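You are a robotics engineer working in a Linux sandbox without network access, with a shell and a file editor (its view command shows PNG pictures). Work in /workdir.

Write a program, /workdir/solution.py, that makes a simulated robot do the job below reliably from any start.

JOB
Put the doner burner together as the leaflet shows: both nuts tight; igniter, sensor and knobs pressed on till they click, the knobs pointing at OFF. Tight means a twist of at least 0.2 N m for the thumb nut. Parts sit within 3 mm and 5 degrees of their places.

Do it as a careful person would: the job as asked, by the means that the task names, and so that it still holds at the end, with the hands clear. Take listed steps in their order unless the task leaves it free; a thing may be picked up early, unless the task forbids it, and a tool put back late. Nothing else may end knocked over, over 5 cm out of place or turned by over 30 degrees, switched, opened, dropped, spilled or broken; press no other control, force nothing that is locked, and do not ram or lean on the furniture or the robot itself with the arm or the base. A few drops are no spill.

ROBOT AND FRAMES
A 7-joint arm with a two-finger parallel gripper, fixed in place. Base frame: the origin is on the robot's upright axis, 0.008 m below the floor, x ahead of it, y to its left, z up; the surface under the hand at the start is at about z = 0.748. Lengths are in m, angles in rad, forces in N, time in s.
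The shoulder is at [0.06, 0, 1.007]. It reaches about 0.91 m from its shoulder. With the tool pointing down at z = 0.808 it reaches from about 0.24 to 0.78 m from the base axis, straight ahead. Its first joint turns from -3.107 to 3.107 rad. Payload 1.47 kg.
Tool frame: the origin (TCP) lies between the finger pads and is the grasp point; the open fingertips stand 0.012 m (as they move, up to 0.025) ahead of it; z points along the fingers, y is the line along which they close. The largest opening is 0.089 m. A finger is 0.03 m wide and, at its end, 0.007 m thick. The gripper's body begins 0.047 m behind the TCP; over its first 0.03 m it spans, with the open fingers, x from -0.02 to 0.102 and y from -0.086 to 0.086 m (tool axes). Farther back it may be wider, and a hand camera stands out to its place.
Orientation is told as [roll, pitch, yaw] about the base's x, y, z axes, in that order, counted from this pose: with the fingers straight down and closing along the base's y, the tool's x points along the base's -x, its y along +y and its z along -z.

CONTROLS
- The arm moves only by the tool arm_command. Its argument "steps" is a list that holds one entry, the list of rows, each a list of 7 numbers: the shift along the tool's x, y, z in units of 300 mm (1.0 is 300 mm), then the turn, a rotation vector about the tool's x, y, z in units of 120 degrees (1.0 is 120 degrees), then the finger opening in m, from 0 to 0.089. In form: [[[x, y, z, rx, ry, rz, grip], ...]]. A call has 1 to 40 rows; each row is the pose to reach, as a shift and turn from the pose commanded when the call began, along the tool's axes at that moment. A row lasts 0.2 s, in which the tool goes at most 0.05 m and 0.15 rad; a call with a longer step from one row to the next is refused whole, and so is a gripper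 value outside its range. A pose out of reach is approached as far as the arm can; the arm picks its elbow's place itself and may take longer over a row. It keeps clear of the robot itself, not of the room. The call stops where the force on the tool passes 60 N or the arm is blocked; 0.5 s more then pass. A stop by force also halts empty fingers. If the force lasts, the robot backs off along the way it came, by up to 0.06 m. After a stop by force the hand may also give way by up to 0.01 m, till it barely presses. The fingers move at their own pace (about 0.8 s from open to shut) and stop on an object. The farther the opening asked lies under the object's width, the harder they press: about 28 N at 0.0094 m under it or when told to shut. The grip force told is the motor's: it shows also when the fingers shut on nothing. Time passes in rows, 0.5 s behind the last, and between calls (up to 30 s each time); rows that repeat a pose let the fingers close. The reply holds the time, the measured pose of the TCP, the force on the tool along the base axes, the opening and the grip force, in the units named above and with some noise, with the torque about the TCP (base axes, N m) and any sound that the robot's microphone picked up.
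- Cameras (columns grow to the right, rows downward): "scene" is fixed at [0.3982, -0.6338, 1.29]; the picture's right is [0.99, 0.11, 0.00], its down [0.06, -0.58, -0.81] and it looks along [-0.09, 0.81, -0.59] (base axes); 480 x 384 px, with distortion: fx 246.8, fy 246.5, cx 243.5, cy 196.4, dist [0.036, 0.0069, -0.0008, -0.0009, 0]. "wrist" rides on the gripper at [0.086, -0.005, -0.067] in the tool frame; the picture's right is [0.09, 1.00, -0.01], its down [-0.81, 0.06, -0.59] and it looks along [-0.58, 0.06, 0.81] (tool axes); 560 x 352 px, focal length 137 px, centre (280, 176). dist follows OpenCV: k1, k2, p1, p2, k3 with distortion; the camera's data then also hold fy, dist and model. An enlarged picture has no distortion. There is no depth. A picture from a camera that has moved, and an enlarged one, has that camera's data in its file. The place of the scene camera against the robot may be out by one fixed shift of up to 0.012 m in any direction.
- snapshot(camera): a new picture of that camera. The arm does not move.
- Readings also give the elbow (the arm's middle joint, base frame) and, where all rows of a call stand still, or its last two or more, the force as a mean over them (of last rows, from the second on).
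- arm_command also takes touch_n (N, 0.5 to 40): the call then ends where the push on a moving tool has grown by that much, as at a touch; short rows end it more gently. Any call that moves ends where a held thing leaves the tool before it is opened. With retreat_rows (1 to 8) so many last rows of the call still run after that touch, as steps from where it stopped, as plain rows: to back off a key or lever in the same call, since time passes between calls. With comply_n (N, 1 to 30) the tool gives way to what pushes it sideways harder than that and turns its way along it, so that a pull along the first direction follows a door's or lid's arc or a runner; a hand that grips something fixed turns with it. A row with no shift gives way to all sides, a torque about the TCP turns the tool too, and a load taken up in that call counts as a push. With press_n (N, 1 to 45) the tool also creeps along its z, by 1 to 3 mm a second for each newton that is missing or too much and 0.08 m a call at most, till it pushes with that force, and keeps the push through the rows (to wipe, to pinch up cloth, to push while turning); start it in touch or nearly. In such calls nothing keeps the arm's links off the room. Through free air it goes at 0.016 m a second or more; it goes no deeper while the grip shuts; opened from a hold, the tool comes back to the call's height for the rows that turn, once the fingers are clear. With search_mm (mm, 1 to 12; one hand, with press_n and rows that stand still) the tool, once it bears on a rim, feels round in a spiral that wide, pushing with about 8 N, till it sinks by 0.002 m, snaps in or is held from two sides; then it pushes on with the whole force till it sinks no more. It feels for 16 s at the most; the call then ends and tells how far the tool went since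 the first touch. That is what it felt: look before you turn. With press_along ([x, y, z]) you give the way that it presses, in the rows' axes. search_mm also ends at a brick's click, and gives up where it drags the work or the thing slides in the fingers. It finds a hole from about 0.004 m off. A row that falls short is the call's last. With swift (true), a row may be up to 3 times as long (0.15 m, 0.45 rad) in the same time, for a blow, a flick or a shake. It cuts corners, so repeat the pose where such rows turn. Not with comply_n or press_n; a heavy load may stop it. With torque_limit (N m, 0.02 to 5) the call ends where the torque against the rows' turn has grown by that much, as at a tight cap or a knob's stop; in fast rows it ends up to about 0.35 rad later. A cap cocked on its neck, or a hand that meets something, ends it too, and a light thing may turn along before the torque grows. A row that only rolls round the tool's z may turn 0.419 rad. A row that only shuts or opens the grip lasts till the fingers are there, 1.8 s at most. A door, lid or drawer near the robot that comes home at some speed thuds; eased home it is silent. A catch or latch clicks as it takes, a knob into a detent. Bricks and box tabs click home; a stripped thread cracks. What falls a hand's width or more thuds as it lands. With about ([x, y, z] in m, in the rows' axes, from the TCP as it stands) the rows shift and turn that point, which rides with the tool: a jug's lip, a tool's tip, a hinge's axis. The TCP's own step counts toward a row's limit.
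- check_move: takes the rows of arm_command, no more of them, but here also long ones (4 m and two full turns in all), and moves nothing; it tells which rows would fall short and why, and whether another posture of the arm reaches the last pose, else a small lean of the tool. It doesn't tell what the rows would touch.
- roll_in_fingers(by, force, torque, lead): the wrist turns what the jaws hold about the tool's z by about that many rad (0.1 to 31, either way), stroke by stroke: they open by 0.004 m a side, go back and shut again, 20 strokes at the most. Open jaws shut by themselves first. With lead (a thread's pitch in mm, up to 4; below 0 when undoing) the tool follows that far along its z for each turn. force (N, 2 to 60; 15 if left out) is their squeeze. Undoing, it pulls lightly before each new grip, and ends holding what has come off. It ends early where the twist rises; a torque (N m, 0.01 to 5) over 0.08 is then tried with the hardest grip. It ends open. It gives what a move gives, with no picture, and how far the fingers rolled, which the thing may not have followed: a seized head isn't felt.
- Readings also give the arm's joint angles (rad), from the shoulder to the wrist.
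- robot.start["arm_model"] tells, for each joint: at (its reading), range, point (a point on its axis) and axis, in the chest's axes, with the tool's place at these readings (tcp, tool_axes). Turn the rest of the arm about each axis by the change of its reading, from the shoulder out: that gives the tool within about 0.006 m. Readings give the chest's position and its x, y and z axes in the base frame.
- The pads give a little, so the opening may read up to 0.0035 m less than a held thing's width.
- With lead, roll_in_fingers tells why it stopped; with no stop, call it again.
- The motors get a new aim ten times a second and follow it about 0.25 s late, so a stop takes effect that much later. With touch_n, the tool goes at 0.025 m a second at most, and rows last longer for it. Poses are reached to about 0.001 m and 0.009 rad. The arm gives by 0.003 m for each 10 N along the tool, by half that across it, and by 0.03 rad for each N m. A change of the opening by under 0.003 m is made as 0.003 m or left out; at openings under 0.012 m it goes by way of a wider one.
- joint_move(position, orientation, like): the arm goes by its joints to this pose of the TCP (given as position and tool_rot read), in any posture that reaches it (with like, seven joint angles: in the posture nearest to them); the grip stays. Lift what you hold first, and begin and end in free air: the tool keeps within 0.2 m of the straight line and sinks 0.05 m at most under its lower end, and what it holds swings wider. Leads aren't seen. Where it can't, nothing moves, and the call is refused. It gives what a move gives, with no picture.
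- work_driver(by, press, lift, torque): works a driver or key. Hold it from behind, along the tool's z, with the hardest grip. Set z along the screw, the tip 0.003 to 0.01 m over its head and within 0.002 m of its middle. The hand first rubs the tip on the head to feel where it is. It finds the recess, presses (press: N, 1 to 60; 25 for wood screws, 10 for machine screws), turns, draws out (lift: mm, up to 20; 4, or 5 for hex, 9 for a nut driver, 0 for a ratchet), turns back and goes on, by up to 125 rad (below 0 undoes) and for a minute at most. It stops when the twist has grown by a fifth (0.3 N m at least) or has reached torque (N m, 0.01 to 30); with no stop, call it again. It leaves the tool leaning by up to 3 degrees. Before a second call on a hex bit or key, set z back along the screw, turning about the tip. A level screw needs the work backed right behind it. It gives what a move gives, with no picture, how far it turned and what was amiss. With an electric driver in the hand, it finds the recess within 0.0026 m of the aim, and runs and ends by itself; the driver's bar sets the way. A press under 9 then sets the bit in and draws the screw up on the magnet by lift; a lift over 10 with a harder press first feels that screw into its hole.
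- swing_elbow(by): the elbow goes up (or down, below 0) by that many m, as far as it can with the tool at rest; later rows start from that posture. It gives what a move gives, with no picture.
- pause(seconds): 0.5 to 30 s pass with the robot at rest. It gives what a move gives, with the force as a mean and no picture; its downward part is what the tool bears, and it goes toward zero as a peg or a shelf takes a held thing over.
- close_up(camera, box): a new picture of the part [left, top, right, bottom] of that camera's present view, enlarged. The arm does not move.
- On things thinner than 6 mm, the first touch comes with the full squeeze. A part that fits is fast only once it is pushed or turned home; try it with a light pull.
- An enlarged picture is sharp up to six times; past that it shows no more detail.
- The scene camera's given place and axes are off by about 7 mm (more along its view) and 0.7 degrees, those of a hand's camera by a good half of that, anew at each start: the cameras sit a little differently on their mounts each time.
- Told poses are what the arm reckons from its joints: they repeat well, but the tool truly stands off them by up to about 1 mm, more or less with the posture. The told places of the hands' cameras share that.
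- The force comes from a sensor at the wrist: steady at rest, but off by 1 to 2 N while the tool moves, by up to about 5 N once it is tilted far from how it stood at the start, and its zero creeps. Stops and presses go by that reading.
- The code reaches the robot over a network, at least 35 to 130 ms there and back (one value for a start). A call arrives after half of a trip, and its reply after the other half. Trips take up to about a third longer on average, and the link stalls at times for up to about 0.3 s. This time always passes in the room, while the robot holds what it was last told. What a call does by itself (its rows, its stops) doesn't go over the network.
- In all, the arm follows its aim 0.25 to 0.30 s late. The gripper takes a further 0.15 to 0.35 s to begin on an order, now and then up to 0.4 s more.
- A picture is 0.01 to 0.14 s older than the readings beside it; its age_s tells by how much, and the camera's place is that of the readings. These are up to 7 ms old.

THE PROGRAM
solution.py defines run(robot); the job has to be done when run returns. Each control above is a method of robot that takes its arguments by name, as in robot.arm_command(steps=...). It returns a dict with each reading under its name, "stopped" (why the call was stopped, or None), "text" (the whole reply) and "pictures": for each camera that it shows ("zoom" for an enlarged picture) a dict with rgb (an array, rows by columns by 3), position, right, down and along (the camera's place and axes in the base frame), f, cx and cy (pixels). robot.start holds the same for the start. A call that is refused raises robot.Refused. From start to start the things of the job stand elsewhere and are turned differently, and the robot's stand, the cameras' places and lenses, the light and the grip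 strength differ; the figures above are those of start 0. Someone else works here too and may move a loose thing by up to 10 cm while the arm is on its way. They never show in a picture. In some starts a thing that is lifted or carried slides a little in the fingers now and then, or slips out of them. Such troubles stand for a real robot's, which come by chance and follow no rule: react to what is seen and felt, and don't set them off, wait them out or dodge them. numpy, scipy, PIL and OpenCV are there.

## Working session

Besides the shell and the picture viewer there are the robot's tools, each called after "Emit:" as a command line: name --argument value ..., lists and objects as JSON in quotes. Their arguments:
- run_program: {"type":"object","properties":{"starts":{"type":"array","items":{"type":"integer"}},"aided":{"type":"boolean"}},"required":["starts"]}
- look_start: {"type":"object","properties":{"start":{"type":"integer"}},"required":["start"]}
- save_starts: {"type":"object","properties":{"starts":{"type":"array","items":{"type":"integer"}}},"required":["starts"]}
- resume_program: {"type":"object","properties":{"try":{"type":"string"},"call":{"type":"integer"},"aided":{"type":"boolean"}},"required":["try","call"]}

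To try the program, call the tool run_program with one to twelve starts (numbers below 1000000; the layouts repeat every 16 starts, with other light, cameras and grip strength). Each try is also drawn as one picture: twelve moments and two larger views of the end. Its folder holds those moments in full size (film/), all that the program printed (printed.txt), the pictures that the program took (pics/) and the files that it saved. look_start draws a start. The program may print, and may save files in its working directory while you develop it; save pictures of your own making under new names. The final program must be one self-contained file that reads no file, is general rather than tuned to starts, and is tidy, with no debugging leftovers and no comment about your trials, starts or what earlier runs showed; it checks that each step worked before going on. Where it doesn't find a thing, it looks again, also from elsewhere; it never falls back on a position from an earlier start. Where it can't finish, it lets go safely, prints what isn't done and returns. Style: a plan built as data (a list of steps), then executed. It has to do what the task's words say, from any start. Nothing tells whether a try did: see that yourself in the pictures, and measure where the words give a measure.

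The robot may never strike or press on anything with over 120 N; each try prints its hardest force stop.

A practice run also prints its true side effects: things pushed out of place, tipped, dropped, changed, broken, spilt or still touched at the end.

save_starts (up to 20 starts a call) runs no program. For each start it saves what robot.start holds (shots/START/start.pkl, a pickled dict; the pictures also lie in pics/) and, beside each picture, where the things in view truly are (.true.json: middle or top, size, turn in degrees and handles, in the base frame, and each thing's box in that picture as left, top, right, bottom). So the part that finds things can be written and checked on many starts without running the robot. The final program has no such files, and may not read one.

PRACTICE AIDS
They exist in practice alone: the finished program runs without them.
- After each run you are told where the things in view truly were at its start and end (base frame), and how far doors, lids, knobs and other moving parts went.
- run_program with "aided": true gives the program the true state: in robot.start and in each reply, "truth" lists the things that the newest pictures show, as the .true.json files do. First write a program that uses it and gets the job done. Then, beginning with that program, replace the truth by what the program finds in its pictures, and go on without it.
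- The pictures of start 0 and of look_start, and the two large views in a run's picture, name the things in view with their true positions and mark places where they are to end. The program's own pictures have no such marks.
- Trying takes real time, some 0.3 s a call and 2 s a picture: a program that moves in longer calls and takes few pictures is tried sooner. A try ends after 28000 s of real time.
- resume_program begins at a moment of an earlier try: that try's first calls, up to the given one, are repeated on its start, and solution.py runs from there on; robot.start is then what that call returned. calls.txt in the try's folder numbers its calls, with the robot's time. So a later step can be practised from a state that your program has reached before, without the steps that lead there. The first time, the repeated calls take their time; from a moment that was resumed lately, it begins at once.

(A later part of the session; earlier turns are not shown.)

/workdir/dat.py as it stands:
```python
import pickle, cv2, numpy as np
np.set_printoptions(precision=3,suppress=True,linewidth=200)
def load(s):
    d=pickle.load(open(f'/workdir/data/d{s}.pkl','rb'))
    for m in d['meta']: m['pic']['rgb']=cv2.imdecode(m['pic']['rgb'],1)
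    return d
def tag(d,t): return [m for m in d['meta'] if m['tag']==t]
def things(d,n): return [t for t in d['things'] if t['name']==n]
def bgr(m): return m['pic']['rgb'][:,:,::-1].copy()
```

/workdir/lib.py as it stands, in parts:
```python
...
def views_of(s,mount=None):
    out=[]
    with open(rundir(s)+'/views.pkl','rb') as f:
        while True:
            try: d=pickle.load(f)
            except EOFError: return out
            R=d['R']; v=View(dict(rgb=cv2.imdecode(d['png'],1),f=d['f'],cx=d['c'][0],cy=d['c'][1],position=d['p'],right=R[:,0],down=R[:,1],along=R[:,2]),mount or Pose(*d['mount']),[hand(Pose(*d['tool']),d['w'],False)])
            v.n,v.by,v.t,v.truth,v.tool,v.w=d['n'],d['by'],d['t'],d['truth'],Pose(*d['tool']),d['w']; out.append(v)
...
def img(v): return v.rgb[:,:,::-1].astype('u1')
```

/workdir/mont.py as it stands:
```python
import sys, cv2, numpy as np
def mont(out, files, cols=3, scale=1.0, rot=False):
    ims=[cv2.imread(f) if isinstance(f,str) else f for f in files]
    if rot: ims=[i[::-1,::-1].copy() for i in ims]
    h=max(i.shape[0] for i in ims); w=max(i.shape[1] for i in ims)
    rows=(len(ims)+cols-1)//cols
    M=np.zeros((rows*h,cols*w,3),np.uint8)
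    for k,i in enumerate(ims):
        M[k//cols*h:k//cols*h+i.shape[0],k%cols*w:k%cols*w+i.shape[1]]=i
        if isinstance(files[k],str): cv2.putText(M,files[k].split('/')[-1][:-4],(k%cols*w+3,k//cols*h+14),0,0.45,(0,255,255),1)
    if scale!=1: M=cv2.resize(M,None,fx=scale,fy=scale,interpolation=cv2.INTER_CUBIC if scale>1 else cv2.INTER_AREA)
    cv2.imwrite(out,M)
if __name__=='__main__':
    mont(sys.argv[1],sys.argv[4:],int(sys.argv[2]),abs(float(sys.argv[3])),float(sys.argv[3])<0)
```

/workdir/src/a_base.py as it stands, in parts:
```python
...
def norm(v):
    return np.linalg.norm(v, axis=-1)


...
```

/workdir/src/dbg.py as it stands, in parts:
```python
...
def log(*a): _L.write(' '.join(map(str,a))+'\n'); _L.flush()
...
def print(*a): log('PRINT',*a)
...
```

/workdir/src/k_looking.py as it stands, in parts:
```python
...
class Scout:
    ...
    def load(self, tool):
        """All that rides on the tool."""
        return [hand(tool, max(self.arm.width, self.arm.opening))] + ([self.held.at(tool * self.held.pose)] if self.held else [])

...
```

```bash
cd /workdir && sed 's/  */ /g' runs/016_start0/log.txt | grep -E "^ t" | head -135 | cut -d'F' -f1 | awk 'NR<52 || NR>75' | head -80; grep -m1 "out of reach" runs/016_start0/log.txt; for d in runs/016*; do echo $d $(grep -c "out of reach" $d/log.txt) $(grep -c raise_elbow $d/log.txt); done
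```

```text
 t0.0 __init__<__init__ [0.3945 0.3597 1.0594] y-0.00 l0.00 q3 0.02 q7 -2.32 
 t3.5 unfold<get_bearings [0.3323 0.2927 1.0773] y-2.32 l0.00 q3 0.06 q7 -0.02 
 t5.7 go<sweep [0.1685 0.3109 1.0658] y-1.90 l0.00 q3 0.20 q7 -0.11 
 t8.4 go<sweep [0.3617 0.1299 1.0654] y-2.72 l0.00 q3 -0.14 q7 0.07 
 t10.3 go<sweep [ 0.357 -0.1368 1.0659] y2.72 l0.01 q3 -0.47 q7 0.26 
 t12.2 go<sweep [ 0.1568 -0.3117 1.0667] y1.89 l0.00 q3 -0.70 q7 0.47 
 t14.3 go<sweep [ 0.252 -0.5115 1.0669] y1.94 l0.01 q3 -1.96 q7 0.27 
 t17.4 go<sweep [ 0.5081 -0.3146 1.0662] y2.54 l0.00 q3 -1.87 q7 0.32 
 t20.6 go<sweep [ 0.6082 -0.0057 1.0654] y3.13 l0.00 q3 -1.80 q7 0.36 
 t23.7 go<sweep [0.5155 0.3049 1.0649] y-2.54 l0.00 q3 -1.76 q7 0.37 
 t25.8 go<sweep [0.3446 0.4446 1.0664] y-2.14 l0.00 q3 -1.64 q7 0.40 
 t27.6 go<sweep [0.3441 0.4457 1.0655] y-2.14 l0.00 q3 -1.60 q7 0.43 
 t28.9 go<sweep [0.3846 0.443 1.0651] y-2.19 l0.04 q3 -1.57 q7 0.46 
 t32.6 go<sweep [0.7445 0.1487 1.0566] y-2.93 l0.24 q3 -1.87 q7 0.32 
 t34.9 go<sweep [ 0.7419 -0.1574 1.0547] y2.92 l0.24 q3 -1.88 q7 0.32 
 t37.8 go<sweep [ 0.6097 -0.4334 1.0523] y2.48 l0.24 q3 -1.90 q7 0.31 
 t40.1 go<sweep [ 0.371 -0.6265 1.051 ] y2.04 l0.24 q3 -1.92 q7 0.31 
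 t57.6 go<get_bearings [0.6239 0.0716 1.0285] y-3.01 l0.00 q3 -1.78 q7 0.41 
 t60.5 go<get_bearings [0.6173 0.1137 0.9223] y2.07 l0.01 q3 -2.03 q7 1.66 
 t63.8 go<get_bearings [0.66 0.1171 0.922 ] y0.98 l0.01 q3 -2.27 q7 2.66 
 t68.6 go<get_bearings [0.545 0.0625 0.8903] y-3.00 l0.45 q3 -1.53 q7 0.78 
 t72.0 go<get_bearings [0.6352 0.0386 0.9217] y-1.81 l0.01 q3 -1.77 q7 -0.74 
 t74.5 go<get_bearings [0.6753 0.0562 0.9222] y-0.71 l0.01 q3 -1.72 q7 -1.82 
 t78.7 go<get_bearings [0.5937 0.0685 0.8922] y-3.01 l0.00 q3 -1.87 q7 0.48 
 t89.2 go<fly_over [0.5215 0.1031 0.9523] y2.63 l0.00 q3 -1.58 q7 1.05 
 t90.3 raise_elbow<fly_over [0.5221 0.1036 0.9527] y2.64 l0.00 q3 -1.68 q7 0.90 
 t93.4 go<fly_over [0.508 0.1724 0.9538] y-2.04 l0.00 q3 -1.55 q7 -0.29 
 t94.6 raise_elbow<fly_over [0.5081 0.1714 0.9537] y-2.05 l0.00 q3 -1.75 q7 -0.55 
 t110.4 go<fly_over [ 0.5713 -0.3418 0.8621] y1.76 l0.01 q3 -2.58 q7 1.02 
 t111.4 raise_elbow<fly_over [ 0.5711 -0.3416 0.8625] y1.76 l0.01 q3 -2.73 q7 0.95 
 t114.6 go<fly_over [ 0.5772 -0.3452 0.8628] y-2.93 l0.00 q3 -2.39 q7 -0.50 
 t115.8 raise_elbow<fly_over [ 0.5773 -0.3444 0.8627] y-2.93 l0.00 q3 -2.73 q7 -0.64 
 t130.8 go<fly_over [ 0.633 -0.2774 0.8738] y1.89 l0.00 q3 -2.61 q7 1.00 
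 t131.9 raise_elbow<fly_over [ 0.6334 -0.2769 0.874 ] y1.90 l0.00 q3 -2.78 q7 0.93 
 t135.2 go<fly_over [ 0.6404 -0.2785 0.8739] y-2.79 l0.00 q3 -2.36 q7 -0.50 
 t136.3 raise_elbow<fly_over [ 0.6402 -0.2789 0.8741] y-2.79 l0.00 q3 -2.68 q7 -0.63 
 t144.7 go<fly_over [ 0.6169 -0.318 0.8749] y1.83 l0.00 q3 -2.65 q7 0.98 
 t145.7 raise_elbow<fly_over [ 0.6171 -0.3181 0.875 ] y1.83 l0.00 q3 -2.83 q7 0.91 
 t148.9 go<fly_over [ 0.6235 -0.3198 0.8743] y-2.86 l0.00 q3 -2.42 q7 -0.53 
 t150.1 raise_elbow<fly_over [ 0.6235 -0.3195 0.8741] y-2.86 l0.00 q3 -2.77 q7 -0.66 
 t154.6 go<fly_over [0.5921 0.3777 0.8611] y2.99 l0.01 q3 -1.61 q7 1.29 
 t155.5 raise_elbow<fly_over [0.593 0.3777 0.8617] y2.99 l0.01 q3 -1.62 q7 1.29 
 t156.3 go<travel [0.593 0.3777 0.8617] y2.99 l0.01 q3 -1.62 q7 1.29 
 t157.2 go<fly_over [0.593 0.3777 0.8617] y3.07 l0.01 q3 -1.61 q7 1.21 
 t158.2 raise_elbow<fly_over [0.593 0.3777 0.8617] y3.07 l0.01 q3 -1.61 q7 1.21 
 t159.0 go<travel [0.5934 0.3778 0.8617] y3.13 l0.01 q3 -1.61 q7 1.14 
 t160.7 go<fly_over [0.5937 0.3784 0.8586] y-3.12 l0.01 q3 -1.61 q7 1.11 
 t161.6 raise_elbow<fly_over [0.5938 0.3783 0.8586] y-3.12 l0.01 q3 -1.61 q7 1.11 
 t162.6 go<settle [0.5935 0.38 0.8497] y-3.08 l0.01 q3 -1.62 q7 1.08 
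 t163.4 go<settle [0.593 0.381 0.8421] y-3.05 l0.01 q3 -1.63 q7 1.06 
 t164.2 go<settle [0.5928 0.3823 0.8364] y-3.03 l0.01 q3 -1.64 q7 1.03 
 t188.3 recover<carry_out [0.5597 0.4047 0.8361] y-2.78 l0.02 q3 -1.61 q7 0.88 
 t189.2 go<fly_over [0.5596 0.4043 0.8449] y-2.78 l0.02 q3 -1.60 q7 0.88 
 t191.3 go<fly_over [0.3349 0.1921 0.8592] y2.96 l0.01 q3 -1.27 q7 1.71 
 t193.0 raise_elbow<fly_over [0.3352 0.1925 0.8601] y2.96 l0.01 q3 -1.02 q7 1.24 
 t196.1 go<fly_over [0.336 0.2028 0.8599] y-1.72 l0.00 q3 -1.23 q7 -0.14 
 t197.6 raise_elbow<fly_over [0.3361 0.2029 0.8599] y-1.72 l0.00 q3 -0.72 q7 -0.55 
 t198.9 go<fly_over [0.3308 0.1975 0.8435] y-1.90 l0.00 q3 -0.69 q7 -0.39 
 t200.2 raise_elbow<fly_over [0.3313 0.1977 0.8433] y-1.90 l0.00 q3 -0.23 q7 -0.55 
 t201.6 go<settle [0.3315 0.1978 0.7923] y-1.90 l0.00 q3 -0.24 q7 -0.58 
 t202.4 go<settle [0.3324 0.1967 0.7919] y-1.90 l0.00 q3 -0.24 q7 -0.59 
 t203.9 lower<pick [0.3326 0.1966 0.7756] y-1.90 l0.00 q3 -0.24 q7 -0.61 
 t205.5 grip<pick [0.3324 0.1966 0.7755] y-1.90 l0.00 q3 -0.24 q7 -0.61 
 t206.7 go<pick [0.3323 0.1965 0.7954] y-1.90 l0.00 q3 -0.24 q7 -0.59 
 t208.3 go<fly_over [0.3317 0.1959 0.8903] y-1.90 l0.00 q3 -0.20 q7 -0.55 
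 t211.1 go<fly_over [0.6906 0.1779 0.8905] y-1.71 l0.00 q3 -0.31 q7 -1.27 
 t212.8 go<settle [0.6911 0.178 0.8261] y-1.70 l0.01 q3 -0.28 q7 -1.29 
 t213.7 go<settle [0.6921 0.1786 0.826 ] y-1.70 l0.01 q3 -0.28 q7 -1.29 
 t214.5 go<settle [0.692 0.1795 0.8257] y-1.70 l0.01 q3 -0.28 q7 -1.29 
 t215.7 lower<put_in [0.6911 0.1786 0.8177] y-1.70 l0.00 q3 -0.28 q7 -1.29 
 t216.9 grip<let_go [0.691 0.1795 0.8167] y-1.70 l0.01 q3 -0.28 q7 -1.30 
 t217.9 go<let_go [0.6916 0.179 0.8351] y-1.70 l0.01 q3 -0.32 q7 -1.31 
 t218.8 go<fly_over [0.6911 0.1788 0.8445] y-1.70 l0.01 q3 -0.32 q7 -1.31 
 t222.4 go<fly_over [0.695 0.1718 0.9022] y2.62 l0.00 q3 -0.65 q7 0.55 
 t223.7 raise_elbow<fly_over [0.695 0.1721 0.9022] y2.62 l0.00 q3 -0.19 q7 0.72 
 t226.9 go<fly_over [0.699 0.1812 0.9018] y-2.06 l0.00 q3 0.10 q7 -0.77 
 t229.7 go<fly_over [0.3646 0.4327 0.8595] y-2.97 l0.00 q3 0.15 q7 0.84 
 t232.8 go<fly_over [0.3613 0.4438 0.8607] y-1.37 l0.00 q3 0.40 q7 -0.67 
 t236.6 go<fly_over [0.3589 0.4374 0.8434] y3.01 l0.00 q3 0.12 q7 1.14 
 t237.9 go<settle [0.3591 0.4376 0.7937] y3.00 l0.00 q3 0.12 q7 1.16 
  t25.8 go<sweep [0.3446 0.4446 1.0664] y-2.14 l0.00 q3 -1.64 q7 0.40 F [0.3 0.3 0.1] T [-0.04  0.04  0.  ] w88.8 0 out of reach, approached as far as the arm can: row 6 (row 6: joint 1 at its end (1 is at the shoulder); short by 0.022 m and 0.035 rad)
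runs/016_start0 50 19
runs/016_start1 1 1
runs/016_start2 0 0
runs/016_start3 0 0
runs/016_start4 8 8
runs/016_start6 1 1
runs/016_start7 3 3
runs/016_start8 6 3
```

```bash
cd /workdir && python3 -c "
import pickle,numpy as np
s=pickle.load(open('shots/0/start.pkl','rb'))
m=s['arm_model']
import pprint; pprint.pprint(m,width=200)
print(s['text'])
"; head -30 runs/016_start0/calls.txt | cut -c1-200
```

```text
{'at': [0.79779, 0.03997, 0.02409, 1.72857, -0.00035, 1.37305, -2.31937],
 'axis': [[0.0, 0.0, 1.0], [-0.7158, 0.6983, 0.0], [0.0279, 0.0286, 0.9992], [-0.7324, 0.6808, 0.001], [0.6674, 0.7183, -0.1965], [-0.7325, 0.6808, 0.0006], [-0.0005, 0.0003, -1.0]],
 'point': [[0.06, 0.0, 0.0], [0.06, 0.0, 0.0], [0.0682, 0.0084, 0.2928], [0.1039, 0.0468, 0.2907], [0.3429, 0.3039, 0.2993], [0.3429, 0.3039, 0.2993], [0.3946, 0.3596, 0.2023]],
 'range': [[-3.05433, 3.05433], [-2.02458, 2.05949], [-3.05433, 3.05433], [-0.05236, 3.15905], [-3.05433, 3.05433], [-1.65806, 3.10669], [-3.05433, 3.05433]],
 'slides': [False, False, False, False, False, False, False],
 'tcp': [0.3945, 0.3597, 0.0525],
 'tool_axes': [[-1.0, 0.0002, 0.0005], [0.0002, 1.0, 0.0003], [-0.0005, 0.0003, -1.0]]}
time_s: 0.0
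position: [0.3945, 0.3597, 1.0594]
tool_rot: [0.0, 0.0, 0.0]
ft_force: [0.0, 0.0, 0.0]
ft_torque: [0.0, 0.0, 0.0]
grip_width: 0.0888
gripper_force: 0.1
joint angles: [0.798, 0.04, 0.024, 1.728, 0.0, 1.374, -2.32]
elbow: [0.104, 0.0468, 1.298]
chest position: [-0.0002, -0.0, 1.0069]
chest axes: [[1.0, 0.0, 0.0], [0.0, 1.0, 0.0], [0.0, 0.0, 1.0]]
1 0.1 s snapshot
2 3.5 s joint_move
3 5.7 s arm_command
4 5.8 s close_up
5 8.4 s arm_command
6 8.5 s close_up
7 10.3 s arm_command
8 10.4 s close_up
9 12.2 s arm_command
10 12.4 s close_up
11 14.3 s arm_command
12 14.4 s close_up
13 17.4 s arm_command
14 17.6 s close_up
15 20.6 s arm_command
16 20.7 s close_up
17 23.7 s arm_command
18 23.8 s close_up
19 25.8 s arm_command
20 25.9 s close_up
21 27.6 s arm_command
22 27.7 s close_up
23 28.9 s arm_command
24 29.0 s close_up
25 32.6 s arm_command
26 32.7 s close_up
27 34.9 s arm_command
28 35.0 s close_up
29 37.8 s arm_command
30 37.9 s close_up
```

```bash
cd /workdir && for s in 1 4 6 7 8; do grep "out of reach" runs/016_start$s/log.txt | sed 's/  */ /g; s/F \[.*out of reach, approached as far as the arm can//' | cut -c1-200; done; ./ctx 016_start3 "STEP guard" 0 45
```

```text
 t106.3 raise_elbow<fly_over [0.3657 0.5389 0.8486] y-1.29 l0.00 q3 0.26 q7 -0.68 : row 1
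 t112.5 raise_elbow<fly_over [ 0.5655 -0.4137 0.8589] y1.65 l0.00 q3 -0.28 q7 0.69 : row 1
 t148.1 raise_elbow<fly_over [0.3545 0.2167 0.8617] y2.99 l0.00 q3 0.60 q7 0.65 : row 1
 t155.8 raise_elbow<fly_over [0.3455 0.2142 0.828 ] y2.70 l0.00 q3 0.61 q7 0.97 : row 1
 t190.5 raise_elbow<fly_over [0.4199 0.4668 0.862 ] y-1.44 l0.00 q3 0.36 q7 -0.65 : row 1
 t295.5 raise_elbow<fly_over [0.7004 0.5139 0.8403] y3.01 l0.96 q3 -0.56 q7 1.48 : row 1
 t309.2 raise_elbow<fly_over [0.5136 0.3619 0.8423] y-2.10 l0.96 q3 -0.29 q7 0.45 : row 1
 t322.6 raise_elbow<fly_over [0.5292 0.3771 0.863 ] y3.03 l0.00 q3 0.33 q7 0.92 : row 1
 t326.8 raise_elbow<fly_over [0.5151 0.3814 0.8634] y-1.66 l0.00 q3 0.43 q7 -0.62 : row 1
 t830.7 raise_elbow<fly_over [ 0.3212 -0.2782 0.8479] y3.12 l0.00 q3 -0.62 q7 -0.72 : row 1
 t99.1 raise_elbow<fly_over [0.5275 0.2238 0.9592] y-1.96 l0.00 q3 0.80 q7 -0.61 : row 1
 t104.7 raise_elbow<fly_over [0.3136 0.4154 0.8663] y-2.91 l0.00 q3 0.30 q7 0.84 : row 1
 t179.3 raise_elbow<fly_over [0.1972 0.2716 0.875 ] y-2.83 l0.00 q3 0.27 q7 0.66 : row 1
 t110.6 raise_elbow<fly_over [ 0.5446 -0.1051 0.8588] y2.12 l0.01 q3 -0.64 q7 0.65 : row 1
 t119.0 raise_elbow<fly_over [ 0.6208 -0.2515 0.8662] y1.91 l0.00 q3 -0.24 q7 0.72 : row 1
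 t214.3 press<put_in [0.7259 0.309 0.8237] y-1.28 l0.16 q3 0.34 q7 -1.43 : row 5 (row 5: the arm is stretched; short by 0.0 m and 0.0 rad) the tool went since the first touch: [0.0017, 0.0003, -0.0007
 t320.5 raise_elbow<fly_over [0.4708 0.6228 0.8482] y-1.02 l0.42 q3 0.48 q7 -1.24 : row 1
 t365.7 press<put_in [0.7796 0.1253 0.8252] y1.85 l0.42 q3 -0.43 q7 1.59 : row 5 (row 5: the arm is stretched; short by 0.0 m and 0.0 rad) the tool went since the first touch: [0.0013, -0.0004, -0.000
 t383.9 press<put_in [0.78 0.1269 0.8249] y1.86 l0.43 q3 -0.42 q7 1.58 : row 5 (row 5: the arm is stretched; short by 0.0 m and 0.0 rad) the tool went since the first touch: [0.0012, 0.0018, -0.0006]
STEP guard cpu56
 t484.3 go<fly_over [ 0.4392 -0.087 0.9649] y2.22 l0.00 q3 0.02 q7 0.69 F [ 0.3 -0.7 0.2] T [ 0.08 0.02 -0.01] w24.8 0
 t487.4 go<fly_over [ 0.4529 -0.0182 0.966 ] y-2.46 l0.01 q3 -0.05 q7 -0.72 F [ 0. -0.3 0.1] T [ 0.04 -0.02 0.01] w24.8 0
 match inspect v[99, 100] 0.78 guard[ 0.4138 -0.0435 0.7666] yaw107 tilt7 TRUE d[-0.8 0.5 -0.6] yaw107 tilt6
 match inspect v[99, 100] 0.78 guard[ 0.4138 -0.0435 0.7666] yaw107 tilt7 TRUE d[-0.8 0.5 -0.6] yaw107 tilt6
 inspect guard[ 0.4135 -0.0434 0.7661] yaw107 tilt0 -> guard[ 0.4138 -0.0435 0.7666] yaw107 tilt7
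 PICK guard[ 0.4138 -0.0435 0.7666] yaw107 tilt7 lean7 roll1.1 play14
 t491.5 go<fly_over [ 0.4113 -0.0461 0.8458] y1.86 l0.12 q3 0.12 q7 1.01 F [-0.4 -0.6 0.1] T [ 0.09 -0.06 0.01] w70.6 0
 match pick v[101] 0.74 guard[ 0.4146 -0.047 0.7666] yaw107 tilt7 TRUE d[-1.6 4. -0.6] yaw107 tilt6
 t492.6 go<settle [ 0.4119 -0.0495 0.8108] y1.86 l0.12 q3 0.11 q7 0.99 F [-0.2 -0.4 -0.1] T [ 0.07 -0.03 0. ] w70.6 0
 t493.4 go<settle [ 0.4138 -0.048 0.8112] y1.86 l0.12 q3 0.12 q7 1.00 F [-0.1 -0.5 -0.2] T [ 0.08 -0.01 0.01] w70.6 0
 t494.2 go<settle [ 0.4123 -0.0478 0.8111] y1.86 l0.12 q3 0.12 q7 1.00 F [-0.1 -0.6 -0.3] T [ 0.09 -0.03 0.01] w70.6 0
 t496.3 lower<pick [ 0.4127 -0.0476 0.7811] y1.86 l0.12 q3 0.12 q7 0.98 F [-0.2 -0.5 -0.1] T [ 0.06 -0.02 0.01] w70.6 0
 t497.9 grip<pick [ 0.4126 -0.0476 0.781 ] y1.86 l0.12 q3 0.12 q7 0.98 F [-0.1 -0.4 0.1] T [0.15 0.02 0.02] w56.5 28
 t499.1 go<pick [ 0.4131 -0.0477 0.8013] y1.86 l0.12 q3 0.12 q7 1.00 F [ 0. -0.4 -3.1] T [ 0.04 -0.01 0. ] w56.5 28
 t500.7 go<fly_over [ 0.4116 -0.0472 0.8885] y1.86 l0.12 q3 0.11 q7 1.02 F [ 0.1 -0.4 -3. ] T [0.05 0. 0. ] w56.5 27
 t503.1 go<fly_over [ 0.7082 -0.0168 0.885 ] y1.64 l0.02 q3 0.17 q7 1.55 F [-0.1 -0.4 -2.6] T [ 0.05 -0.04 -0.01] w56.5 27
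 match sight_case v[102] 0.73 case[ 0.6735 -0.0314 0.7932] yaw-86 tilt0 TRUE d[-0.5 1.4 0.8] yaw-86 tilt0
 match sight_held v[103] 0.67 guard[ 0.7077 -0.0138 0.8702] yaw94 tilt1 TRUE d[-0.7 1.8 -9.2] yaw94 tilt1
 match sight_held v[103] 0.52 guard[ 0.7083 -0.017 0.8705] yaw94 tilt0 TRUE d[-1.3 5. -9.5] yaw94 tilt1
 t504.3 go<settle [ 0.7072 -0.0148 0.8655] y1.64 l0.01 q3 0.17 q7 1.55 F [ 0. -0.1 2.4] T [0.3 0. 0.07] w56.5 28
 t505.1 go<settle [ 0.7072 -0.0148 0.8655] y1.64 l0.01 q3 0.17 q7 1.55 F [-2.1 0.3 6.7] T [ 0.23 0.05 -0.02] w56.5 28
 t506.0 go<settle [ 0.7076 -0.0151 0.8654] y1.64 l0.01 q3 0.17 q7 1.55 F [-3.6 1.5 11.1] T [ 0.2 0.1 -0.04] w56.5 28
 t507.1 lower<put_in [ 0.7068 -0.0156 0.8653] y1.64 l0.01 q3 0.16 q7 1.55 F [-0.6 -0.4 -1.7] T [ 0.2 -0.03 0.01] w56.5 28 stopped in row 3: TOUCH
 t513.8 press<put_in [ 0.7078 -0.019 0.8408] y1.64 l0.06 q3 0.13 q7 1.57 F [-0.3 -0.2 0.9] T [ 0.03 -0.06 0.01] w56.5 28 the tool went since the first touch: [0.0013, -0.003, -0.0243] stopped in row 5: it sank and bears again, or 
 t514.9 lower<put_in [ 0.7079 -0.0195 0.8409] y1.64 l0.05 q3 0.13 q7 1.56 F [-0.3 -0.4 -1.8] T [-0.05 -0.05 0. ] w56.5 28 stopped in row 3: TOUCH
 t532.1 press<put_in [ 0.7056 -0.0185 0.8387] y1.66 l0.02 q3 0.10 q7 1.51 F [-0.5 -0.4 2.6] T [ 0.12 0.01 -1.24] w56.5 28 the tool went since the first touch: [-0.0025, 0.0009, -0.0022]
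 t533.1 lower<put_in [ 0.7054 -0.0183 0.8387] y1.66 l0.02 q3 0.10 q7 1.52 F [ 0.2 -0.3 -0.9] T [ 0.09 -0.06 -0.15] w56.5 27 stopped in row 2: TOUCH
 t539.5 press<put_in [ 0.7063 -0.0181 0.8388] y1.65 l0.03 q3 0.09 q7 1.52 F [-0.2 -1.6 3. ] T [ 0.19 -0.04 -0.01] w56.5 28 the tool went since the first touch: [0.0007, 0.0003, 0.0] stopped in row 5: it sank and bears again, or is
PRINT guard: the guard does not go in
 t541.0 recover<carry_out [ 0.7064 -0.0178 0.8845] y1.65 l0.03 q3 0.09 q7 1.52 F [-0.1 -0.3 -2.5] T [ 0.03 -0.03 0. ] w56.5 28
 SETDOWN guard
PRINT Stopped: there is no way to put the guard down. Not done: guard, nut 1, nut 2, knob 1, knob 2.
END
```

```bash
cd /workdir && ./ctx 016_start4 "STEP guard" 0 48
```

```text
STEP guard cpu58
 t551.1 go<fly_over [0.5455 0.0952 0.9594] y2.61 l0.00 q3 0.21 q7 0.74 F [0.7 0.1 0.6] T [-0.02 0.13 0. ] w25.4 0 stops so far: 1
 t554.2 go<fly_over [0.5178 0.1677 0.9592] y-2.07 l0.01 q3 0.33 q7 -0.70 F [0.2 0.2 0.3] T [-0.04 0.05 0.01] w25.4 0 stops so far: 1
 match inspect v[107, 108] 0.80 guard[0.4967 0.1192 0.7577] yaw105 tilt4 TRUE d[ 1.3 -1.2 1.3] yaw105 tilt4
 inspect guard[0.497 0.1192 0.758 ] yaw104 tilt4 -> guard[0.4967 0.1193 0.758 ] yaw104 tilt4
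 PICK guard[0.4967 0.1193 0.758 ] yaw104 tilt4 lean4 roll-1.6 play14
 t556.4 go<fly_over [0.4953 0.1172 0.8373] y-1.31 l0.07 q3 0.30 q7 -1.53 F [0.3 0. 0.4] T [-0.01 0.07 0. ] w70.6 0 stops so far: 1
 match pick v[109] 0.76 guard[0.4966 0.1192 0.758 ] yaw104 tilt4 TRUE d[ 1.4 -1.2 1. ] yaw105 tilt4
 t557.6 go<settle [0.4943 0.1176 0.7972] y-1.31 l0.07 q3 0.28 q7 -1.48 F [ 0.3 -0.1 0.1] T [0. 0.06 0.01] w70.6 0 stops so far: 1
 t558.4 go<settle [0.4961 0.1181 0.7984] y-1.32 l0.08 q3 0.28 q7 -1.48 F [0.3 0. 0.3] T [-0.01 0.07 0. ] w70.6 0 stops so far: 1
 t559.2 go<settle [0.4955 0.1191 0.7971] y-1.32 l0.08 q3 0.28 q7 -1.46 F [0.4 0. 0.4] T [0. 0.09 0.01] w70.6 0 stops so far: 1
 t561.0 lower<pick [0.4956 0.119 0.7719] y-1.32 l0.08 q3 0.26 q7 -1.43 F [ 0.5 -0.1 0.3] T [0. 0.1 0.01] w70.6 0 stops so far: 1
 t562.4 grip<pick [0.4957 0.1191 0.7718] y-1.32 l0.08 q3 0.26 q7 -1.42 F [ 0.2 -0.3 0.4] T [-0.05 0.08 -0.02] w56.6 27 stops so far: 1
 t563.6 go<pick [0.4954 0.1188 0.7921] y-1.32 l0.08 q3 0.28 q7 -1.45 F [ 0.2 0.1 -2.6] T [-0.02 0.06 0. ] w56.6 26 stops so far: 1
 t565.1 go<fly_over [0.495 0.1194 0.8792] y-1.32 l0.08 q3 0.31 q7 -1.54 F [ 0.5 0.1 -2.7] T [-0.03 0.1 0. ] w56.6 26 stops so far: 1
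 t567.1 go<fly_over [0.7132 0.1564 0.8759] y-1.54 l0.01 q3 0.26 q7 -1.28 F [-0.1 0.2 -2.7] T [-0.01 0.01 0. ] w56.6 26 stops so far: 1
 match sight_case v[110] 0.70 case[0.6776 0.142 0.7862] yaw-88 tilt0 TRUE d[0.4 1. 1.8] yaw-88 tilt0
 match sight_held v[111] 0.78 guard[0.7129 0.1568 0.8629] yaw92 tilt1 TRUE d[ 1.1 -0.8 1.1] yaw92 tilt0
 match sight_held v[111] 0.63 guard[0.7133 0.1564 0.8621] yaw92 tilt0 TRUE d[ 0.7 -0.4 1.9] yaw92 tilt0
 t568.4 go<settle [0.7125 0.156 0.8543] y-1.53 l0.00 q3 0.26 q7 -1.27 F [ 0.5 0.2 -2.4] T [-0.03 0.07 0. ] w56.6 26 stops so far: 1
 t569.2 go<settle [0.7111 0.1572 0.8552] y-1.54 l0.01 q3 0.26 q7 -1.27 F [ 0.4 -0.3 -2.7] T [0.03 0.07 0.01] w56.6 26 stops so far: 1
 t570.0 go<settle [0.7119 0.1565 0.854 ] y-1.54 l0.01 q3 0.26 q7 -1.28 F [ 0.3 0.1 -3.1] T [-0.01 0.05 0.01] w56.6 26 stops so far: 1
 t572.6 lower<put_in [0.7119 0.1565 0.8261] y-1.54 l0.01 q3 0.25 q7 -1.26 F [ 0.2 0.6 -1.1] T [-0.2 0.04 -0.01] w56.6 27 stops so far: 1
 t573.8 grip<let_go [0.7122 0.1564 0.8255] y-1.54 l0.01 q3 0.26 q7 -1.27 F [0.3 0.3 0.1] T [-0.02 0.09 0. ] w64.0 0 stops so far: 1
 t574.8 go<let_go [0.7122 0.1563 0.8473] y-1.54 l0.01 q3 0.26 q7 -1.28 F [0.2 0.2 0.2] T [-0.04 0.04 0. ] w64.0 0 stops so far: 1
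 t579.0 go<fly_over [0.735 0.1265 1.0169] y2.58 l0.13 q3 -0.10 q7 0.72 F [0.1 0.1 0.3] T [-0.04 0.04 0. ] w64.0 0 stops so far: 1
 t582.1 go<fly_over [0.7139 0.1993 1.016 ] y-2.11 l0.11 q3 0.16 q7 -0.70 F [0.6 0.2 0.7] T [-0.04 0.12 0. ] w64.0 0 stops so far: 1
 match check v[112, 113] 0.71 guard[0.7113 0.1561 0.8091] yaw92 tilt2 TRUE d[ 1.7 -0.1 4.9] yaw92 tilt0
PRINT guard: the guard does not sit in its place
 t583.1 recover<carry_out [0.7141 0.1989 1.0161] y-2.11 l0.11 q3 0.16 q7 -0.69 F [0.3 0.1 0.3] T [-0.03 0.07 0.01] w64.0 0 stops so far: 1
STEP guard cpu59
 t586.3 go<fly_over [0.7367 0.1265 1.0138] y2.57 l0.12 q3 -0.10 q7 0.73 F [0.3 0.1 0.5] T [-0.03 0.07 0. ] w64.0 0 stops so far: 1
 t589.4 go<fly_over [0.7134 0.1983 1.0134] y-2.10 l0.11 q3 0.16 q7 -0.70 F [0.1 0. 0.1] T [-0.01 0.04 0. ] w64.0 0 stops so far: 1
 match inspect v[114, 115] 0.75 guard[0.7106 0.1553 0.8069] yaw92 tilt3 TRUE d[2.4 0.7 7.1] yaw92 tilt0
 match inspect v[114, 115] 0.75 guard[0.7106 0.1553 0.8069] yaw92 tilt3 TRUE d[2.4 0.7 7.1] yaw92 tilt0
 inspect guard[0.7113 0.1561 0.8091] yaw92 tilt2 -> guard[0.7106 0.1553 0.8069] yaw92 tilt3
 PICK guard[0.7106 0.1553 0.8069] yaw92 tilt3 lean3 roll-1.4 play14
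 t591.8 go<fly_over [0.7111 0.1551 0.8452] y-1.54 l0.06 q3 0.24 q7 -1.29 F [0.1 0.3 0. ] T [-0.05 0.03 0. ] w71.0 0 stops so far: 1
 match pick v[116] 0.67 guard[0.7104 0.1452 0.8069] yaw92 tilt3 TRUE d[ 2.6 10.8 7.1] yaw92 tilt0
PRINT guard: the guard is no longer where it was
 t593.1 recover<carry_out [0.7117 0.1552 0.8764] y-1.54 l0.06 q3 0.24 q7 -1.29 F [0.2 0.2 0.1] T [-0.04 0.05 0.01] w71.0 0 stops so far: 1
STEP guard cpu59
 t597.2 go<fly_over [0.7356 0.126 1.0119] y2.58 l0.12 q3 -0.11 q7 0.72 F [ 0.6 -0.2 0.3] T [0.01 0.1 0.01] w71.0 0 stops so far: 1
 t600.5 go<fly_over [0.7145 0.1973 1.0112] y-2.11 l0.10 q3 0.15 q7 -0.70 F [ 0.6 0.1 -0.2] T [-0.03 0.12 0. ] w71.0 0 stops so far: 1
 match inspect v[117, 118] 0.72 guard[0.7108 0.1554 0.8064] yaw92 tilt4 TRUE d[2.2 0.6 7.6] yaw92 tilt0
 match inspect v[117, 118] 0.72 guard[0.7108 0.1554 0.8064] yaw92 tilt4 TRUE d[2.2 0.6 7.6] yaw92 tilt0
 inspect guard[0.7106 0.1553 0.8069] yaw92 tilt3 -> guard[0.7108 0.1554 0.8064] yaw92 tilt4
 PICK guard[0.7108 0.1554 0.8064] yaw92 tilt4 lean4 roll-1.4 play14
 t602.8 go<fly_over [0.7112 0.155 0.8465] y-1.53 l0.06 q3 0.23 q7 -1.30 F [0. 0.5 0.1] T [-0.08 0.02 0.01] w71.0 0 stops so far: 1
```

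```bash
cd /workdir && cat > tmp/v.py <<'EOF'
import sys; sys.path.insert(0,'/workdir')
from lib import *
# v.py out cols run:n,n,n run:n
ims=[]
for a in sys.argv[3:]:
    r,ns=a.split(':'); V=views_of(r)
    for n in ns.split(','):
        im=img(V[int(n)]).copy(); cv2.putText(im,f'{r[4:]} {n} {V[int(n)].by}',(4,14),0,0.45,(0,255,255)); ims.append(im)
c=int(sys.argv[2])
while len(ims)%c: ims.append(ims[0]*0)
cv2.imwrite(sys.argv[1],np.vstack([np.hstack(ims[i:i+c]) for i in range(0,len(ims),c)]))
EOF
python3 tmp/v.py pics/g1.png 3 016_start3:99,101,103 016_start4:112,113,116
```

```text
(no output)
```

View /workdir/pics/g1.png

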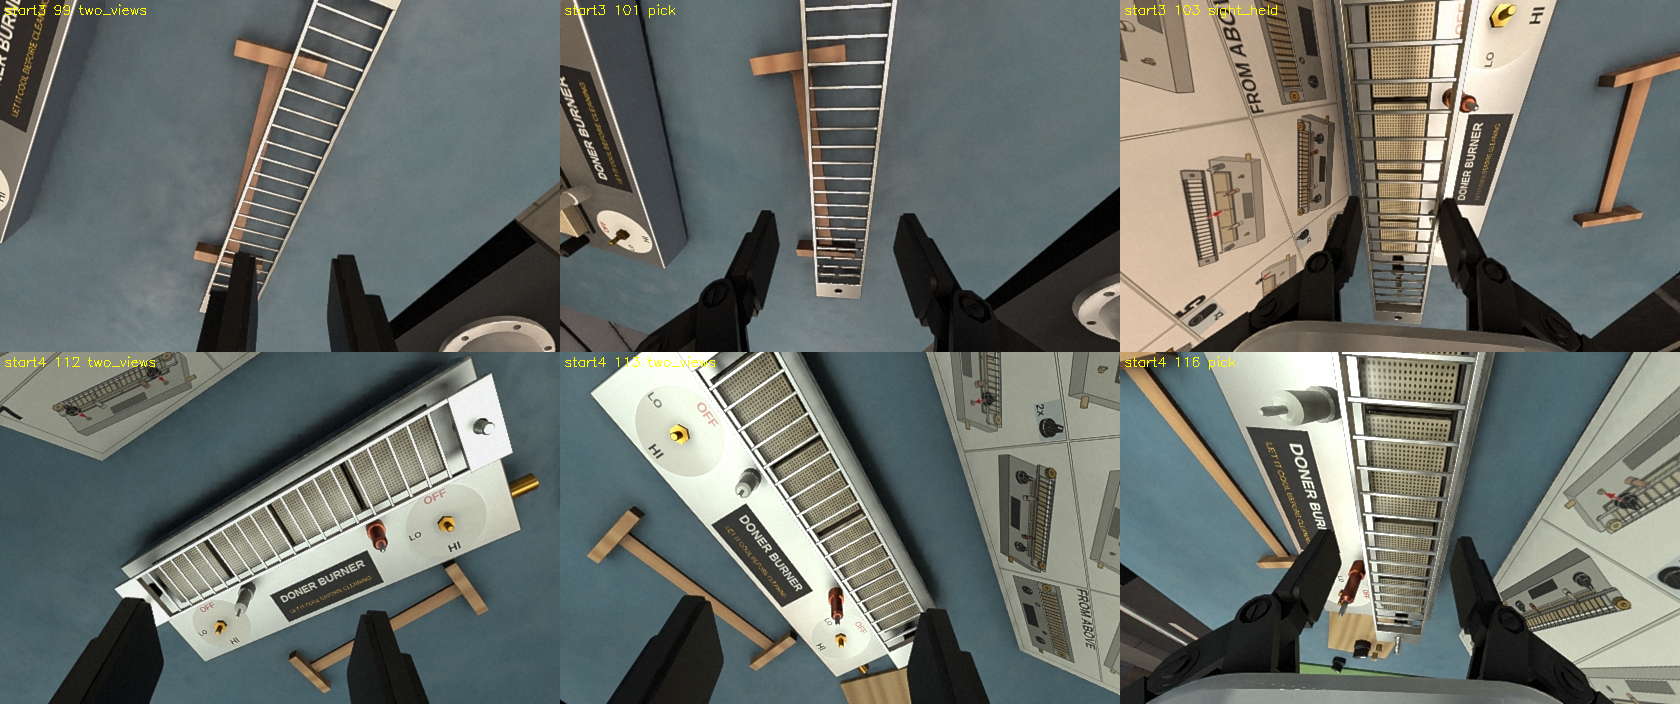

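```bash
cd /workdir && cat > tmp/held.py <<'EOF'
import sys,re,glob,numpy as np
lim=float(sys.argv[2]) if len(sys.argv)>2 else 1.8
for d in sorted(glob.glob(f'/workdir/runs/{sys.argv[1]}_start*')):
    L=[l for l in open(d+'/log.txt') if 'match sight_held' in l]
    for a,b in zip(L[::2],L[1::2]):
        m=re.search(r'TRUE d\[(.*?)\]',b)
        if not m or np.linalg.norm(np.array(m[1].split(),float))>lim:
            print(d[-8:],' '.join(a.split()[2:])); print('        ',' '.join(b.split()[2:]))
EOF
python3 tmp/held.py 016 2.2; ./ctx 016_start6 "STEP knob 1" 0 50
```

```text
6_start0 v[54] 0.90 tile[0.6831 0.1122 0.864 ] yaw-97 tilt1 TRUE d[-0.1 -0.2 0. ] yaw83 tilt1
         v[54] 0.29 tile[0.6831 0.1139 0.868 ] yaw-97 tilt0 TRUE d[-0.1 -1.9 -4. ] yaw83 tilt1
6_start0 v[136] 0.90 knob[0.6242 0.206 0.8711] yaw-97 tilt0 TRUE d[-0.2 0. -0.1] yaw-97 tilt1
         v[136] 0.26 knob[0.6251 0.2051 0.875 ] yaw-97 tilt0 TRUE d[-1.1 0.9 -4. ] yaw-97 tilt1
6_start1 v[65] 0.89 tile[0.6881 0.3321 0.8561] yaw93 tilt1 TRUE d[-0.1 0.9 0.9] yaw92 tilt1
         v[65] 0.32 tile[0.6883 0.3329 0.8596] yaw93 tilt2 TRUE d[-0.3 0.1 -2.6] yaw92 tilt1
6_start1 v[119] 0.79 guard[0.6849 0.3638 0.8574] yaw93 tilt2 TRUE d[ 0.1 -2.8 0.6] yaw-88 tilt1
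         v[119] 0.60 guard[0.6845 0.3637 0.8574] yaw93 tilt2 TRUE d[ 0.5 -2.7 0.6] yaw-88 tilt1
6_start3 v[103] 0.67 guard[ 0.7077 -0.0138 0.8702] yaw94 tilt1 TRUE d[-0.7 1.8 -9.2] yaw94 tilt1
         v[103] 0.52 guard[ 0.7083 -0.017 0.8705] yaw94 tilt0 TRUE d[-1.3 5. -9.5] yaw94 tilt1
6_start4 v[54] 0.90 tile[0.4604 0.4336 0.8224] yaw150 tilt1 TRUE d[0.6 1.4 1.6] yaw-30 tilt0
         v[54] 0.74 tile[0.4603 0.4334 0.8215] yaw150 tilt0 TRUE d[0.7 1.6 2.5] yaw-30 tilt0
6_start4 v[59] 0.89 tile[0.7126 0.1213 0.8624] yaw-89 tilt0 TRUE d[0.4 0.7 1.6] yaw92 tilt1
         v[59] 0.71 tile[0.7127 0.1206 0.8619] yaw-88 tilt0 TRUE d[0.3 1.4 2.1] yaw92 tilt1
6_start4 v[65] 0.91 tile[0.5197 0.3728 0.8237] yaw150 tilt1 TRUE d[0.3 0.2 1.3] yaw-30 tilt0
         v[65] 0.44 tile[0.5194 0.3722 0.8226] yaw150 tilt0 TRUE d[0.6 0.8 2.4] yaw-30 tilt0
6_start4 v[87] 0.81 sensor[0.6672 0.0844 0.8819] yaw17 tilt1 TRUE d[0.8 0.6 1.1] yaw36 tilt1
         v[87] 0.46 sensor[0.6672 0.0834 0.8817] yaw17 tilt0 TRUE d[0.8 1.6 1.3] yaw36 tilt1
6_start6 v[45] 0.87 tile[0.6926 0.2645 0.8667] yaw-80 tilt1 TRUE d[ 0.4 -1.5 0.3] yaw-80 tilt1
         v[45] 0.42 tile[0.692 0.2661 0.8664] yaw-80 tilt0 TRUE d[ 1. -3.1 0.6] yaw-80 tilt1
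6_start6 v[59] 0.89 tile[0.7193 0.1216 0.8636] yaw-81 tilt1 TRUE d[ 0.7 -1.6 0.4] yaw99 tilt0
         v[59] 0.61 tile[0.719 0.1222 0.8649] yaw-80 tilt0 TRUE d[ 1. -2.2 -0.9] yaw99 tilt0
6_start6 v[66] 0.82 tile[0.7308 0.0508 0.8639] yaw99 tilt1 TRUE d[ 0.2 -2.8 2.1] yaw-81 tilt1
         v[66] 0.28 tile[0.7314 0.0508 0.8669] yaw100 tilt0 TRUE d[-0.4 -2.8 -0.9] yaw-81 tilt1
6_start6 v[107] 0.78 guard[0.7107 0.1671 0.8686] yaw100 tilt1 TRUE d[ 2.3 -12.1 0.4] yaw100 tilt1
         v[107] 0.56 guard[0.7127 0.1587 0.8681] yaw100 tilt0 TRUE d[ 0.3 -3.7 0.9] yaw100 tilt1
6_start6 v[124] 0.87 nut[ 0.7412 -0.0085 0.8696] yaw40 tilt1 TRUE d[-0.2 -1.5 0.4] yaw154 tilt0
         v[124] 0.48 nut[ 0.7402 -0.0085 0.8677] yaw40 tilt0 TRUE d[ 0.8 -1.5 2.3] yaw154 tilt0
6_start6 v[134] 0.58 knob[0.6159 0.2749 0.8693] yaw-80 tilt4 TRUE d[ 1.1 -1.9 0.7] yaw100 tilt2
         v[134] 0.20 knob[0.6155 0.2742 0.8738] yaw-80 tilt0 TRUE d[ 1.5 -1.2 -3.8] yaw100 tilt2
6_start6 v[141] 0.56 knob[0.6142 0.2745 0.8745] yaw-80 tilt5 TRUE d[ 0.8 -1.5 1.5] yaw100 tilt2
         v[141] 0.32 knob[0.6149 0.2746 0.8743] yaw-80 tilt0 TRUE d[ 0.1 -1.6 1.7] yaw100 tilt2
6_start8 v[63] 0.90 tile[0.7652 0.1811 0.8686] yaw106 tilt5 TRUE d[-0.2 -0.1 -0.6] yaw-74 tilt5
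         v[63] 0.46 tile[0.765 0.1828 0.8693] yaw107 tilt5 TRUE d[ 0. -1.8 -1.3] yaw-74 tilt5
6_start8 v[87] 0.52 sensor[0.7317 0.1361 0.8868] yaw31 tilt1 TRUE d[0.3 1.9 0.2] yaw126 tilt0
         v[87] 0.38 sensor[0.7321 0.1358 0.8875] yaw31 tilt0 TRUE d[-0.1 2.2 -0.5] yaw126 tilt0
STEP knob 1 cpu61
 t1073.7 go<fly_over [ 0.554 -0.2059 0.8683] y1.94 l0.00 q3 -0.53 q7 0.65 F [-0.5 0. 0.6] T [ 0.02 -0.07 0. ] w36.7 0
 t1076.7 go<fly_over [ 0.5465 -0.2038 0.8688] y-2.74 l0.00 q3 -0.28 q7 -0.87 F [-0.6 -0.1 0.5] T [ 0.02 -0.1 0. ] w36.7 0
 match inspect v[130, 131] 0.67 knob[ 0.5484 -0.2081 0.7677] yaw-143 tilt4 TRUE d[-0.4 -1.9 1.3] yaw32 tilt0
 inspect knob[ 0.5485 -0.2081 0.7676] yaw-143 tilt4 -> knob[ 0.5483 -0.2081 0.7676] yaw-143 tilt4
 PICK knob[ 0.5483 -0.2081 0.7676] yaw-143 tilt4 lean4 roll0.5 play14
 t1079.9 go<fly_over [ 0.5508 -0.2071 0.8454] y2.23 l0.07 q3 -0.51 q7 0.41 F [-0.5 0. 1. ] T [ 0.02 -0.12 0.01] w26.9 0
 match pick v[132] 0.62 knob[ 0.5479 -0.2083 0.7676] yaw-142 tilt4 TRUE d[ 0.1 -1.7 1.4] yaw32 tilt0
 t1081.0 go<settle [ 0.5496 -0.2078 0.82 ] y2.24 l0.07 q3 -0.49 q7 0.38 F [-0.8 0.1 0.2] T [ 0. -0.14 0. ] w26.9 0
 t1082.8 lower<pick [ 0.55 -0.208 0.7931] y2.24 l0.07 q3 -0.47 q7 0.36 F [-0.7 -0.1 0.5] T [ 0.03 -0.13 0. ] w26.9 0
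 t1084.2 grip<pick [ 0.55 -0.2078 0.7938] y2.24 l0.07 q3 -0.47 q7 0.36 F [-0.5 0.2 1.4] T [ 0.04 -0.15 0. ] w12.4 28
 t1085.4 go<pick [ 0.5496 -0.2074 0.8135] y2.24 l0.07 q3 -0.48 q7 0.37 F [-0.9 0. 0.1] T [ 0.01 -0.14 -0.01] w12.4 27
 t1086.8 go<fly_over [ 0.5498 -0.2079 0.901 ] y2.24 l0.07 q3 -0.53 q7 0.42 F [-1. 0. 0.1] T [ 0.01 -0.17 -0.01] w12.4 27
 t1090.2 go<fly_over [0.616 0.2744 0.9001] y-2.97 l0.02 q3 -0.11 q7 0.25 F [-0.5 -0.2 0.1] T [ 0.02 -0.08 0.01] w12.4 28
 match sight_case v[133] 0.75 case[0.678 0.1388 0.7915] yaw-80 tilt0 TRUE d[ 0. -0.8 1.5] yaw-80 tilt0
 match sight_held v[134] 0.58 knob[0.6159 0.2749 0.8693] yaw-80 tilt4 TRUE d[ 1.1 -1.9 0.7] yaw100 tilt2
 match sight_held v[134] 0.20 knob[0.6155 0.2742 0.8738] yaw-80 tilt0 TRUE d[ 1.5 -1.2 -3.8] yaw100 tilt2
 t1091.6 go<settle [0.6125 0.2733 0.8583] y-2.96 l0.09 q3 -0.12 q7 0.27 F [-0.8 -0.1 0. ] T [ 0.01 -0.13 -0.02] w12.4 27
 t1092.4 go<settle [0.613 0.2745 0.8577] y-2.96 l0.09 q3 -0.12 q7 0.27 F [-0.8 -0.1 0.2] T [ 0.02 -0.13 0. ] w12.4 27
 t1093.2 go<settle [0.6132 0.2732 0.8564] y-2.97 l0.08 q3 -0.12 q7 0.27 F [-0.8 0. 0. ] T [ 0.01 -0.12 -0.01] w12.4 28
 t1094.6 lower<put_in [0.6129 0.2737 0.851 ] y-2.97 l0.08 q3 -0.12 q7 0.27 F [-1.3 -0.1 0.6] T [ 0.03 -0.11 -0.01] w12.4 27 stopped in row 4: TOUCH
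 t1095.6 lower<put_in [0.6129 0.2737 0.8513] y-2.97 l0.09 q3 -0.12 q7 0.28 F [-1.2 -0.1 0.7] T [ 0.01 -0.09 -0.01] w12.4 28 stopped in row 2: TOUCH
 t1098.1 press<put_in [0.6128 0.2738 0.8438] y-2.97 l0.08 q3 -0.12 q7 0.27 F [-2.2 0.2 3.6] T [ 0.05 -0.09 -0.01] w12.4 28 the tool went since the first touch: [0.0001, 0.0, -0.007] stopped in row 5: it sank and bears again, or is
 t1099.5 grip<let_go [0.6128 0.2737 0.843 ] y-2.97 l0.08 q3 -0.12 q7 0.27 F [-0.8 -0. 0.8] T [ 0.01 -0.11 -0.01] w19.6 0
 t1100.5 go<let_go [0.6127 0.2735 0.8634] y-2.97 l0.08 q3 -0.12 q7 0.27 F [-0.5 0. 0.3] T [ 0.02 -0.08 0. ] w19.6 0
 t1102.1 go<fly_over [0.6155 0.2798 0.9131] y2.80 l0.00 q3 -0.19 q7 0.75 F [-0.7 -0.2 0.4] T [ 0.03 -0.11 -0.01] w19.6 0
 t1105.2 go<fly_over [0.6095 0.2758 0.9125] y-1.88 l0.00 q3 0.09 q7 -0.76 F [-0.7 -0.1 0.4] T [ 0.03 -0.12 -0.01] w19.6 0
 match check v[135, 136] 0.63 knob[0.6161 0.2745 0.8125] yaw-72 tilt5 TRUE d[ 0.9 -2.5 0.5] yaw101 tilt0
PRINT knob 1: the knob does not sit in its place
 t1106.0 recover<carry_out [0.6096 0.2754 0.9126] y-1.89 l0.00 q3 0.09 q7 -0.76 F [-0.8 -0.1 0.5] T [ 0. -0.13 -0.01] w19.6 0
STEP knob 1 cpu62
 t1109.1 go<fly_over [0.6166 0.2807 0.9133] y2.80 l0.00 q3 -0.16 q7 0.76 F [-0.7 0. 0.4] T [ 0.01 -0.12 -0.02] w19.6 0
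 t1112.1 go<fly_over [0.6106 0.2752 0.9129] y-1.89 l0.00 q3 0.08 q7 -0.76 F [-1. 0. 0.5] T [ 0.01 -0.15 0. ] w19.6 0
 match inspect v[137, 138] 0.65 knob[0.6159 0.2746 0.8117] yaw-72 tilt5 TRUE d[ 1.1 -2.6 1.3] yaw101 tilt0
 inspect knob[0.6161 0.2745 0.8125] yaw-72 tilt5 -> knob[0.6161 0.2746 0.8125] yaw-73 tilt5
 PICK knob[0.6161 0.2746 0.8125] yaw-73 tilt5 lean4 roll0.2 play14
 t1115.0 go<fly_over [0.6159 0.277 0.8649] y-2.85 l0.08 q3 -0.10 q7 0.20 F [-1. 0. 0.5] T [ 0. -0.14 -0.01] w26.4 0
 match pick v[139] 0.51 knob[0.616 0.275 0.8125] yaw-68 tilt5 TRUE d[ 1. -3. 0.5] yaw101 tilt0
 t1115.8 go<settle [0.6157 0.2774 0.8647] y-2.77 l0.08 q3 -0.09 q7 0.12 F [-0.7 0.1 0.5] T [ 0. -0.11 0. ] w26.4 0
 t1116.7 go<settle [0.616 0.2767 0.8648] y-2.77 l0.08 q3 -0.09 q7 0.12 F [-0.7 0. 0.3] T [ 0. -0.11 0. ] w26.4 0
 t1117.4 go<settle [0.6145 0.2773 0.8653] y-2.77 l0.09 q3 -0.09 q7 0.13 F [-0.8 -0.3 0.6] T [ 0.06 -0.14 0.01] w26.4 0
 t1119.2 lower<pick [0.6152 0.2772 0.8379] y-2.77 l0.09 q3 -0.09 q7 0.13 F [-0.9 0. 0.7] T [ 0.01 -0.15 0. ] w26.4 0
 t1120.6 grip<pick [0.6153 0.277 0.8381] y-2.77 l0.09 q3 -0.09 q7 0.13 F [-0.7 -0.4 0.9] T [-0.01 -0.16 0. ] w12.4 28
 t1121.8 go<pick [0.6146 0.2771 0.8577] y-2.77 l0.09 q3 -0.09 q7 0.13 F [-1. -0.1 0.2] T [ 0.03 -0.17 -0.01] w12.4 28
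 t1122.8 go<fly_over [0.615 0.277 0.9007] y-2.77 l0.09 q3 -0.09 q7 0.13 F [-0.9 0.2 0.2] T [-0.02 -0.15 0.01] w12.4 24
 t1124.0 go<fly_over [0.6145 0.2747 0.9 ] y-2.97 l0.02 q3 -0.09 q7 0.26 F [-0.7 0. 0.3] T [ 0.02 -0.12 -0.01] w12.4 28
 match sight_case v[140] 0.75 case[0.678 0.1383 0.7915] yaw-80 tilt0 TRUE d[-0. -0.3 1.5] yaw-80 tilt0
 match sight_held v[141] 0.56 knob[0.6142 0.2745 0.8745] yaw-80 tilt5 TRUE d[ 0.8 -1.5 1.5] yaw100 tilt2
 match sight_held v[141] 0.32 knob[0.6149 0.2746 0.8743] yaw-80 tilt0 TRUE d[ 0.1 -1.6 1.7] yaw100 tilt2
 t1125.4 go<settle [0.615 0.2741 0.8535] y-2.97 l0.02 q3 -0.09 q7 0.26 F [-0.8 0.2 0.6] T [-0.03 -0.13 -0.01] w12.4 28
 t1126.2 go<settle [0.6141 0.2738 0.8514] y-2.97 l0.02 q3 -0.09 q7 0.26 F [-0.9 0. 0. ] T [ 0. -0.15 0. ] w12.4 28
```

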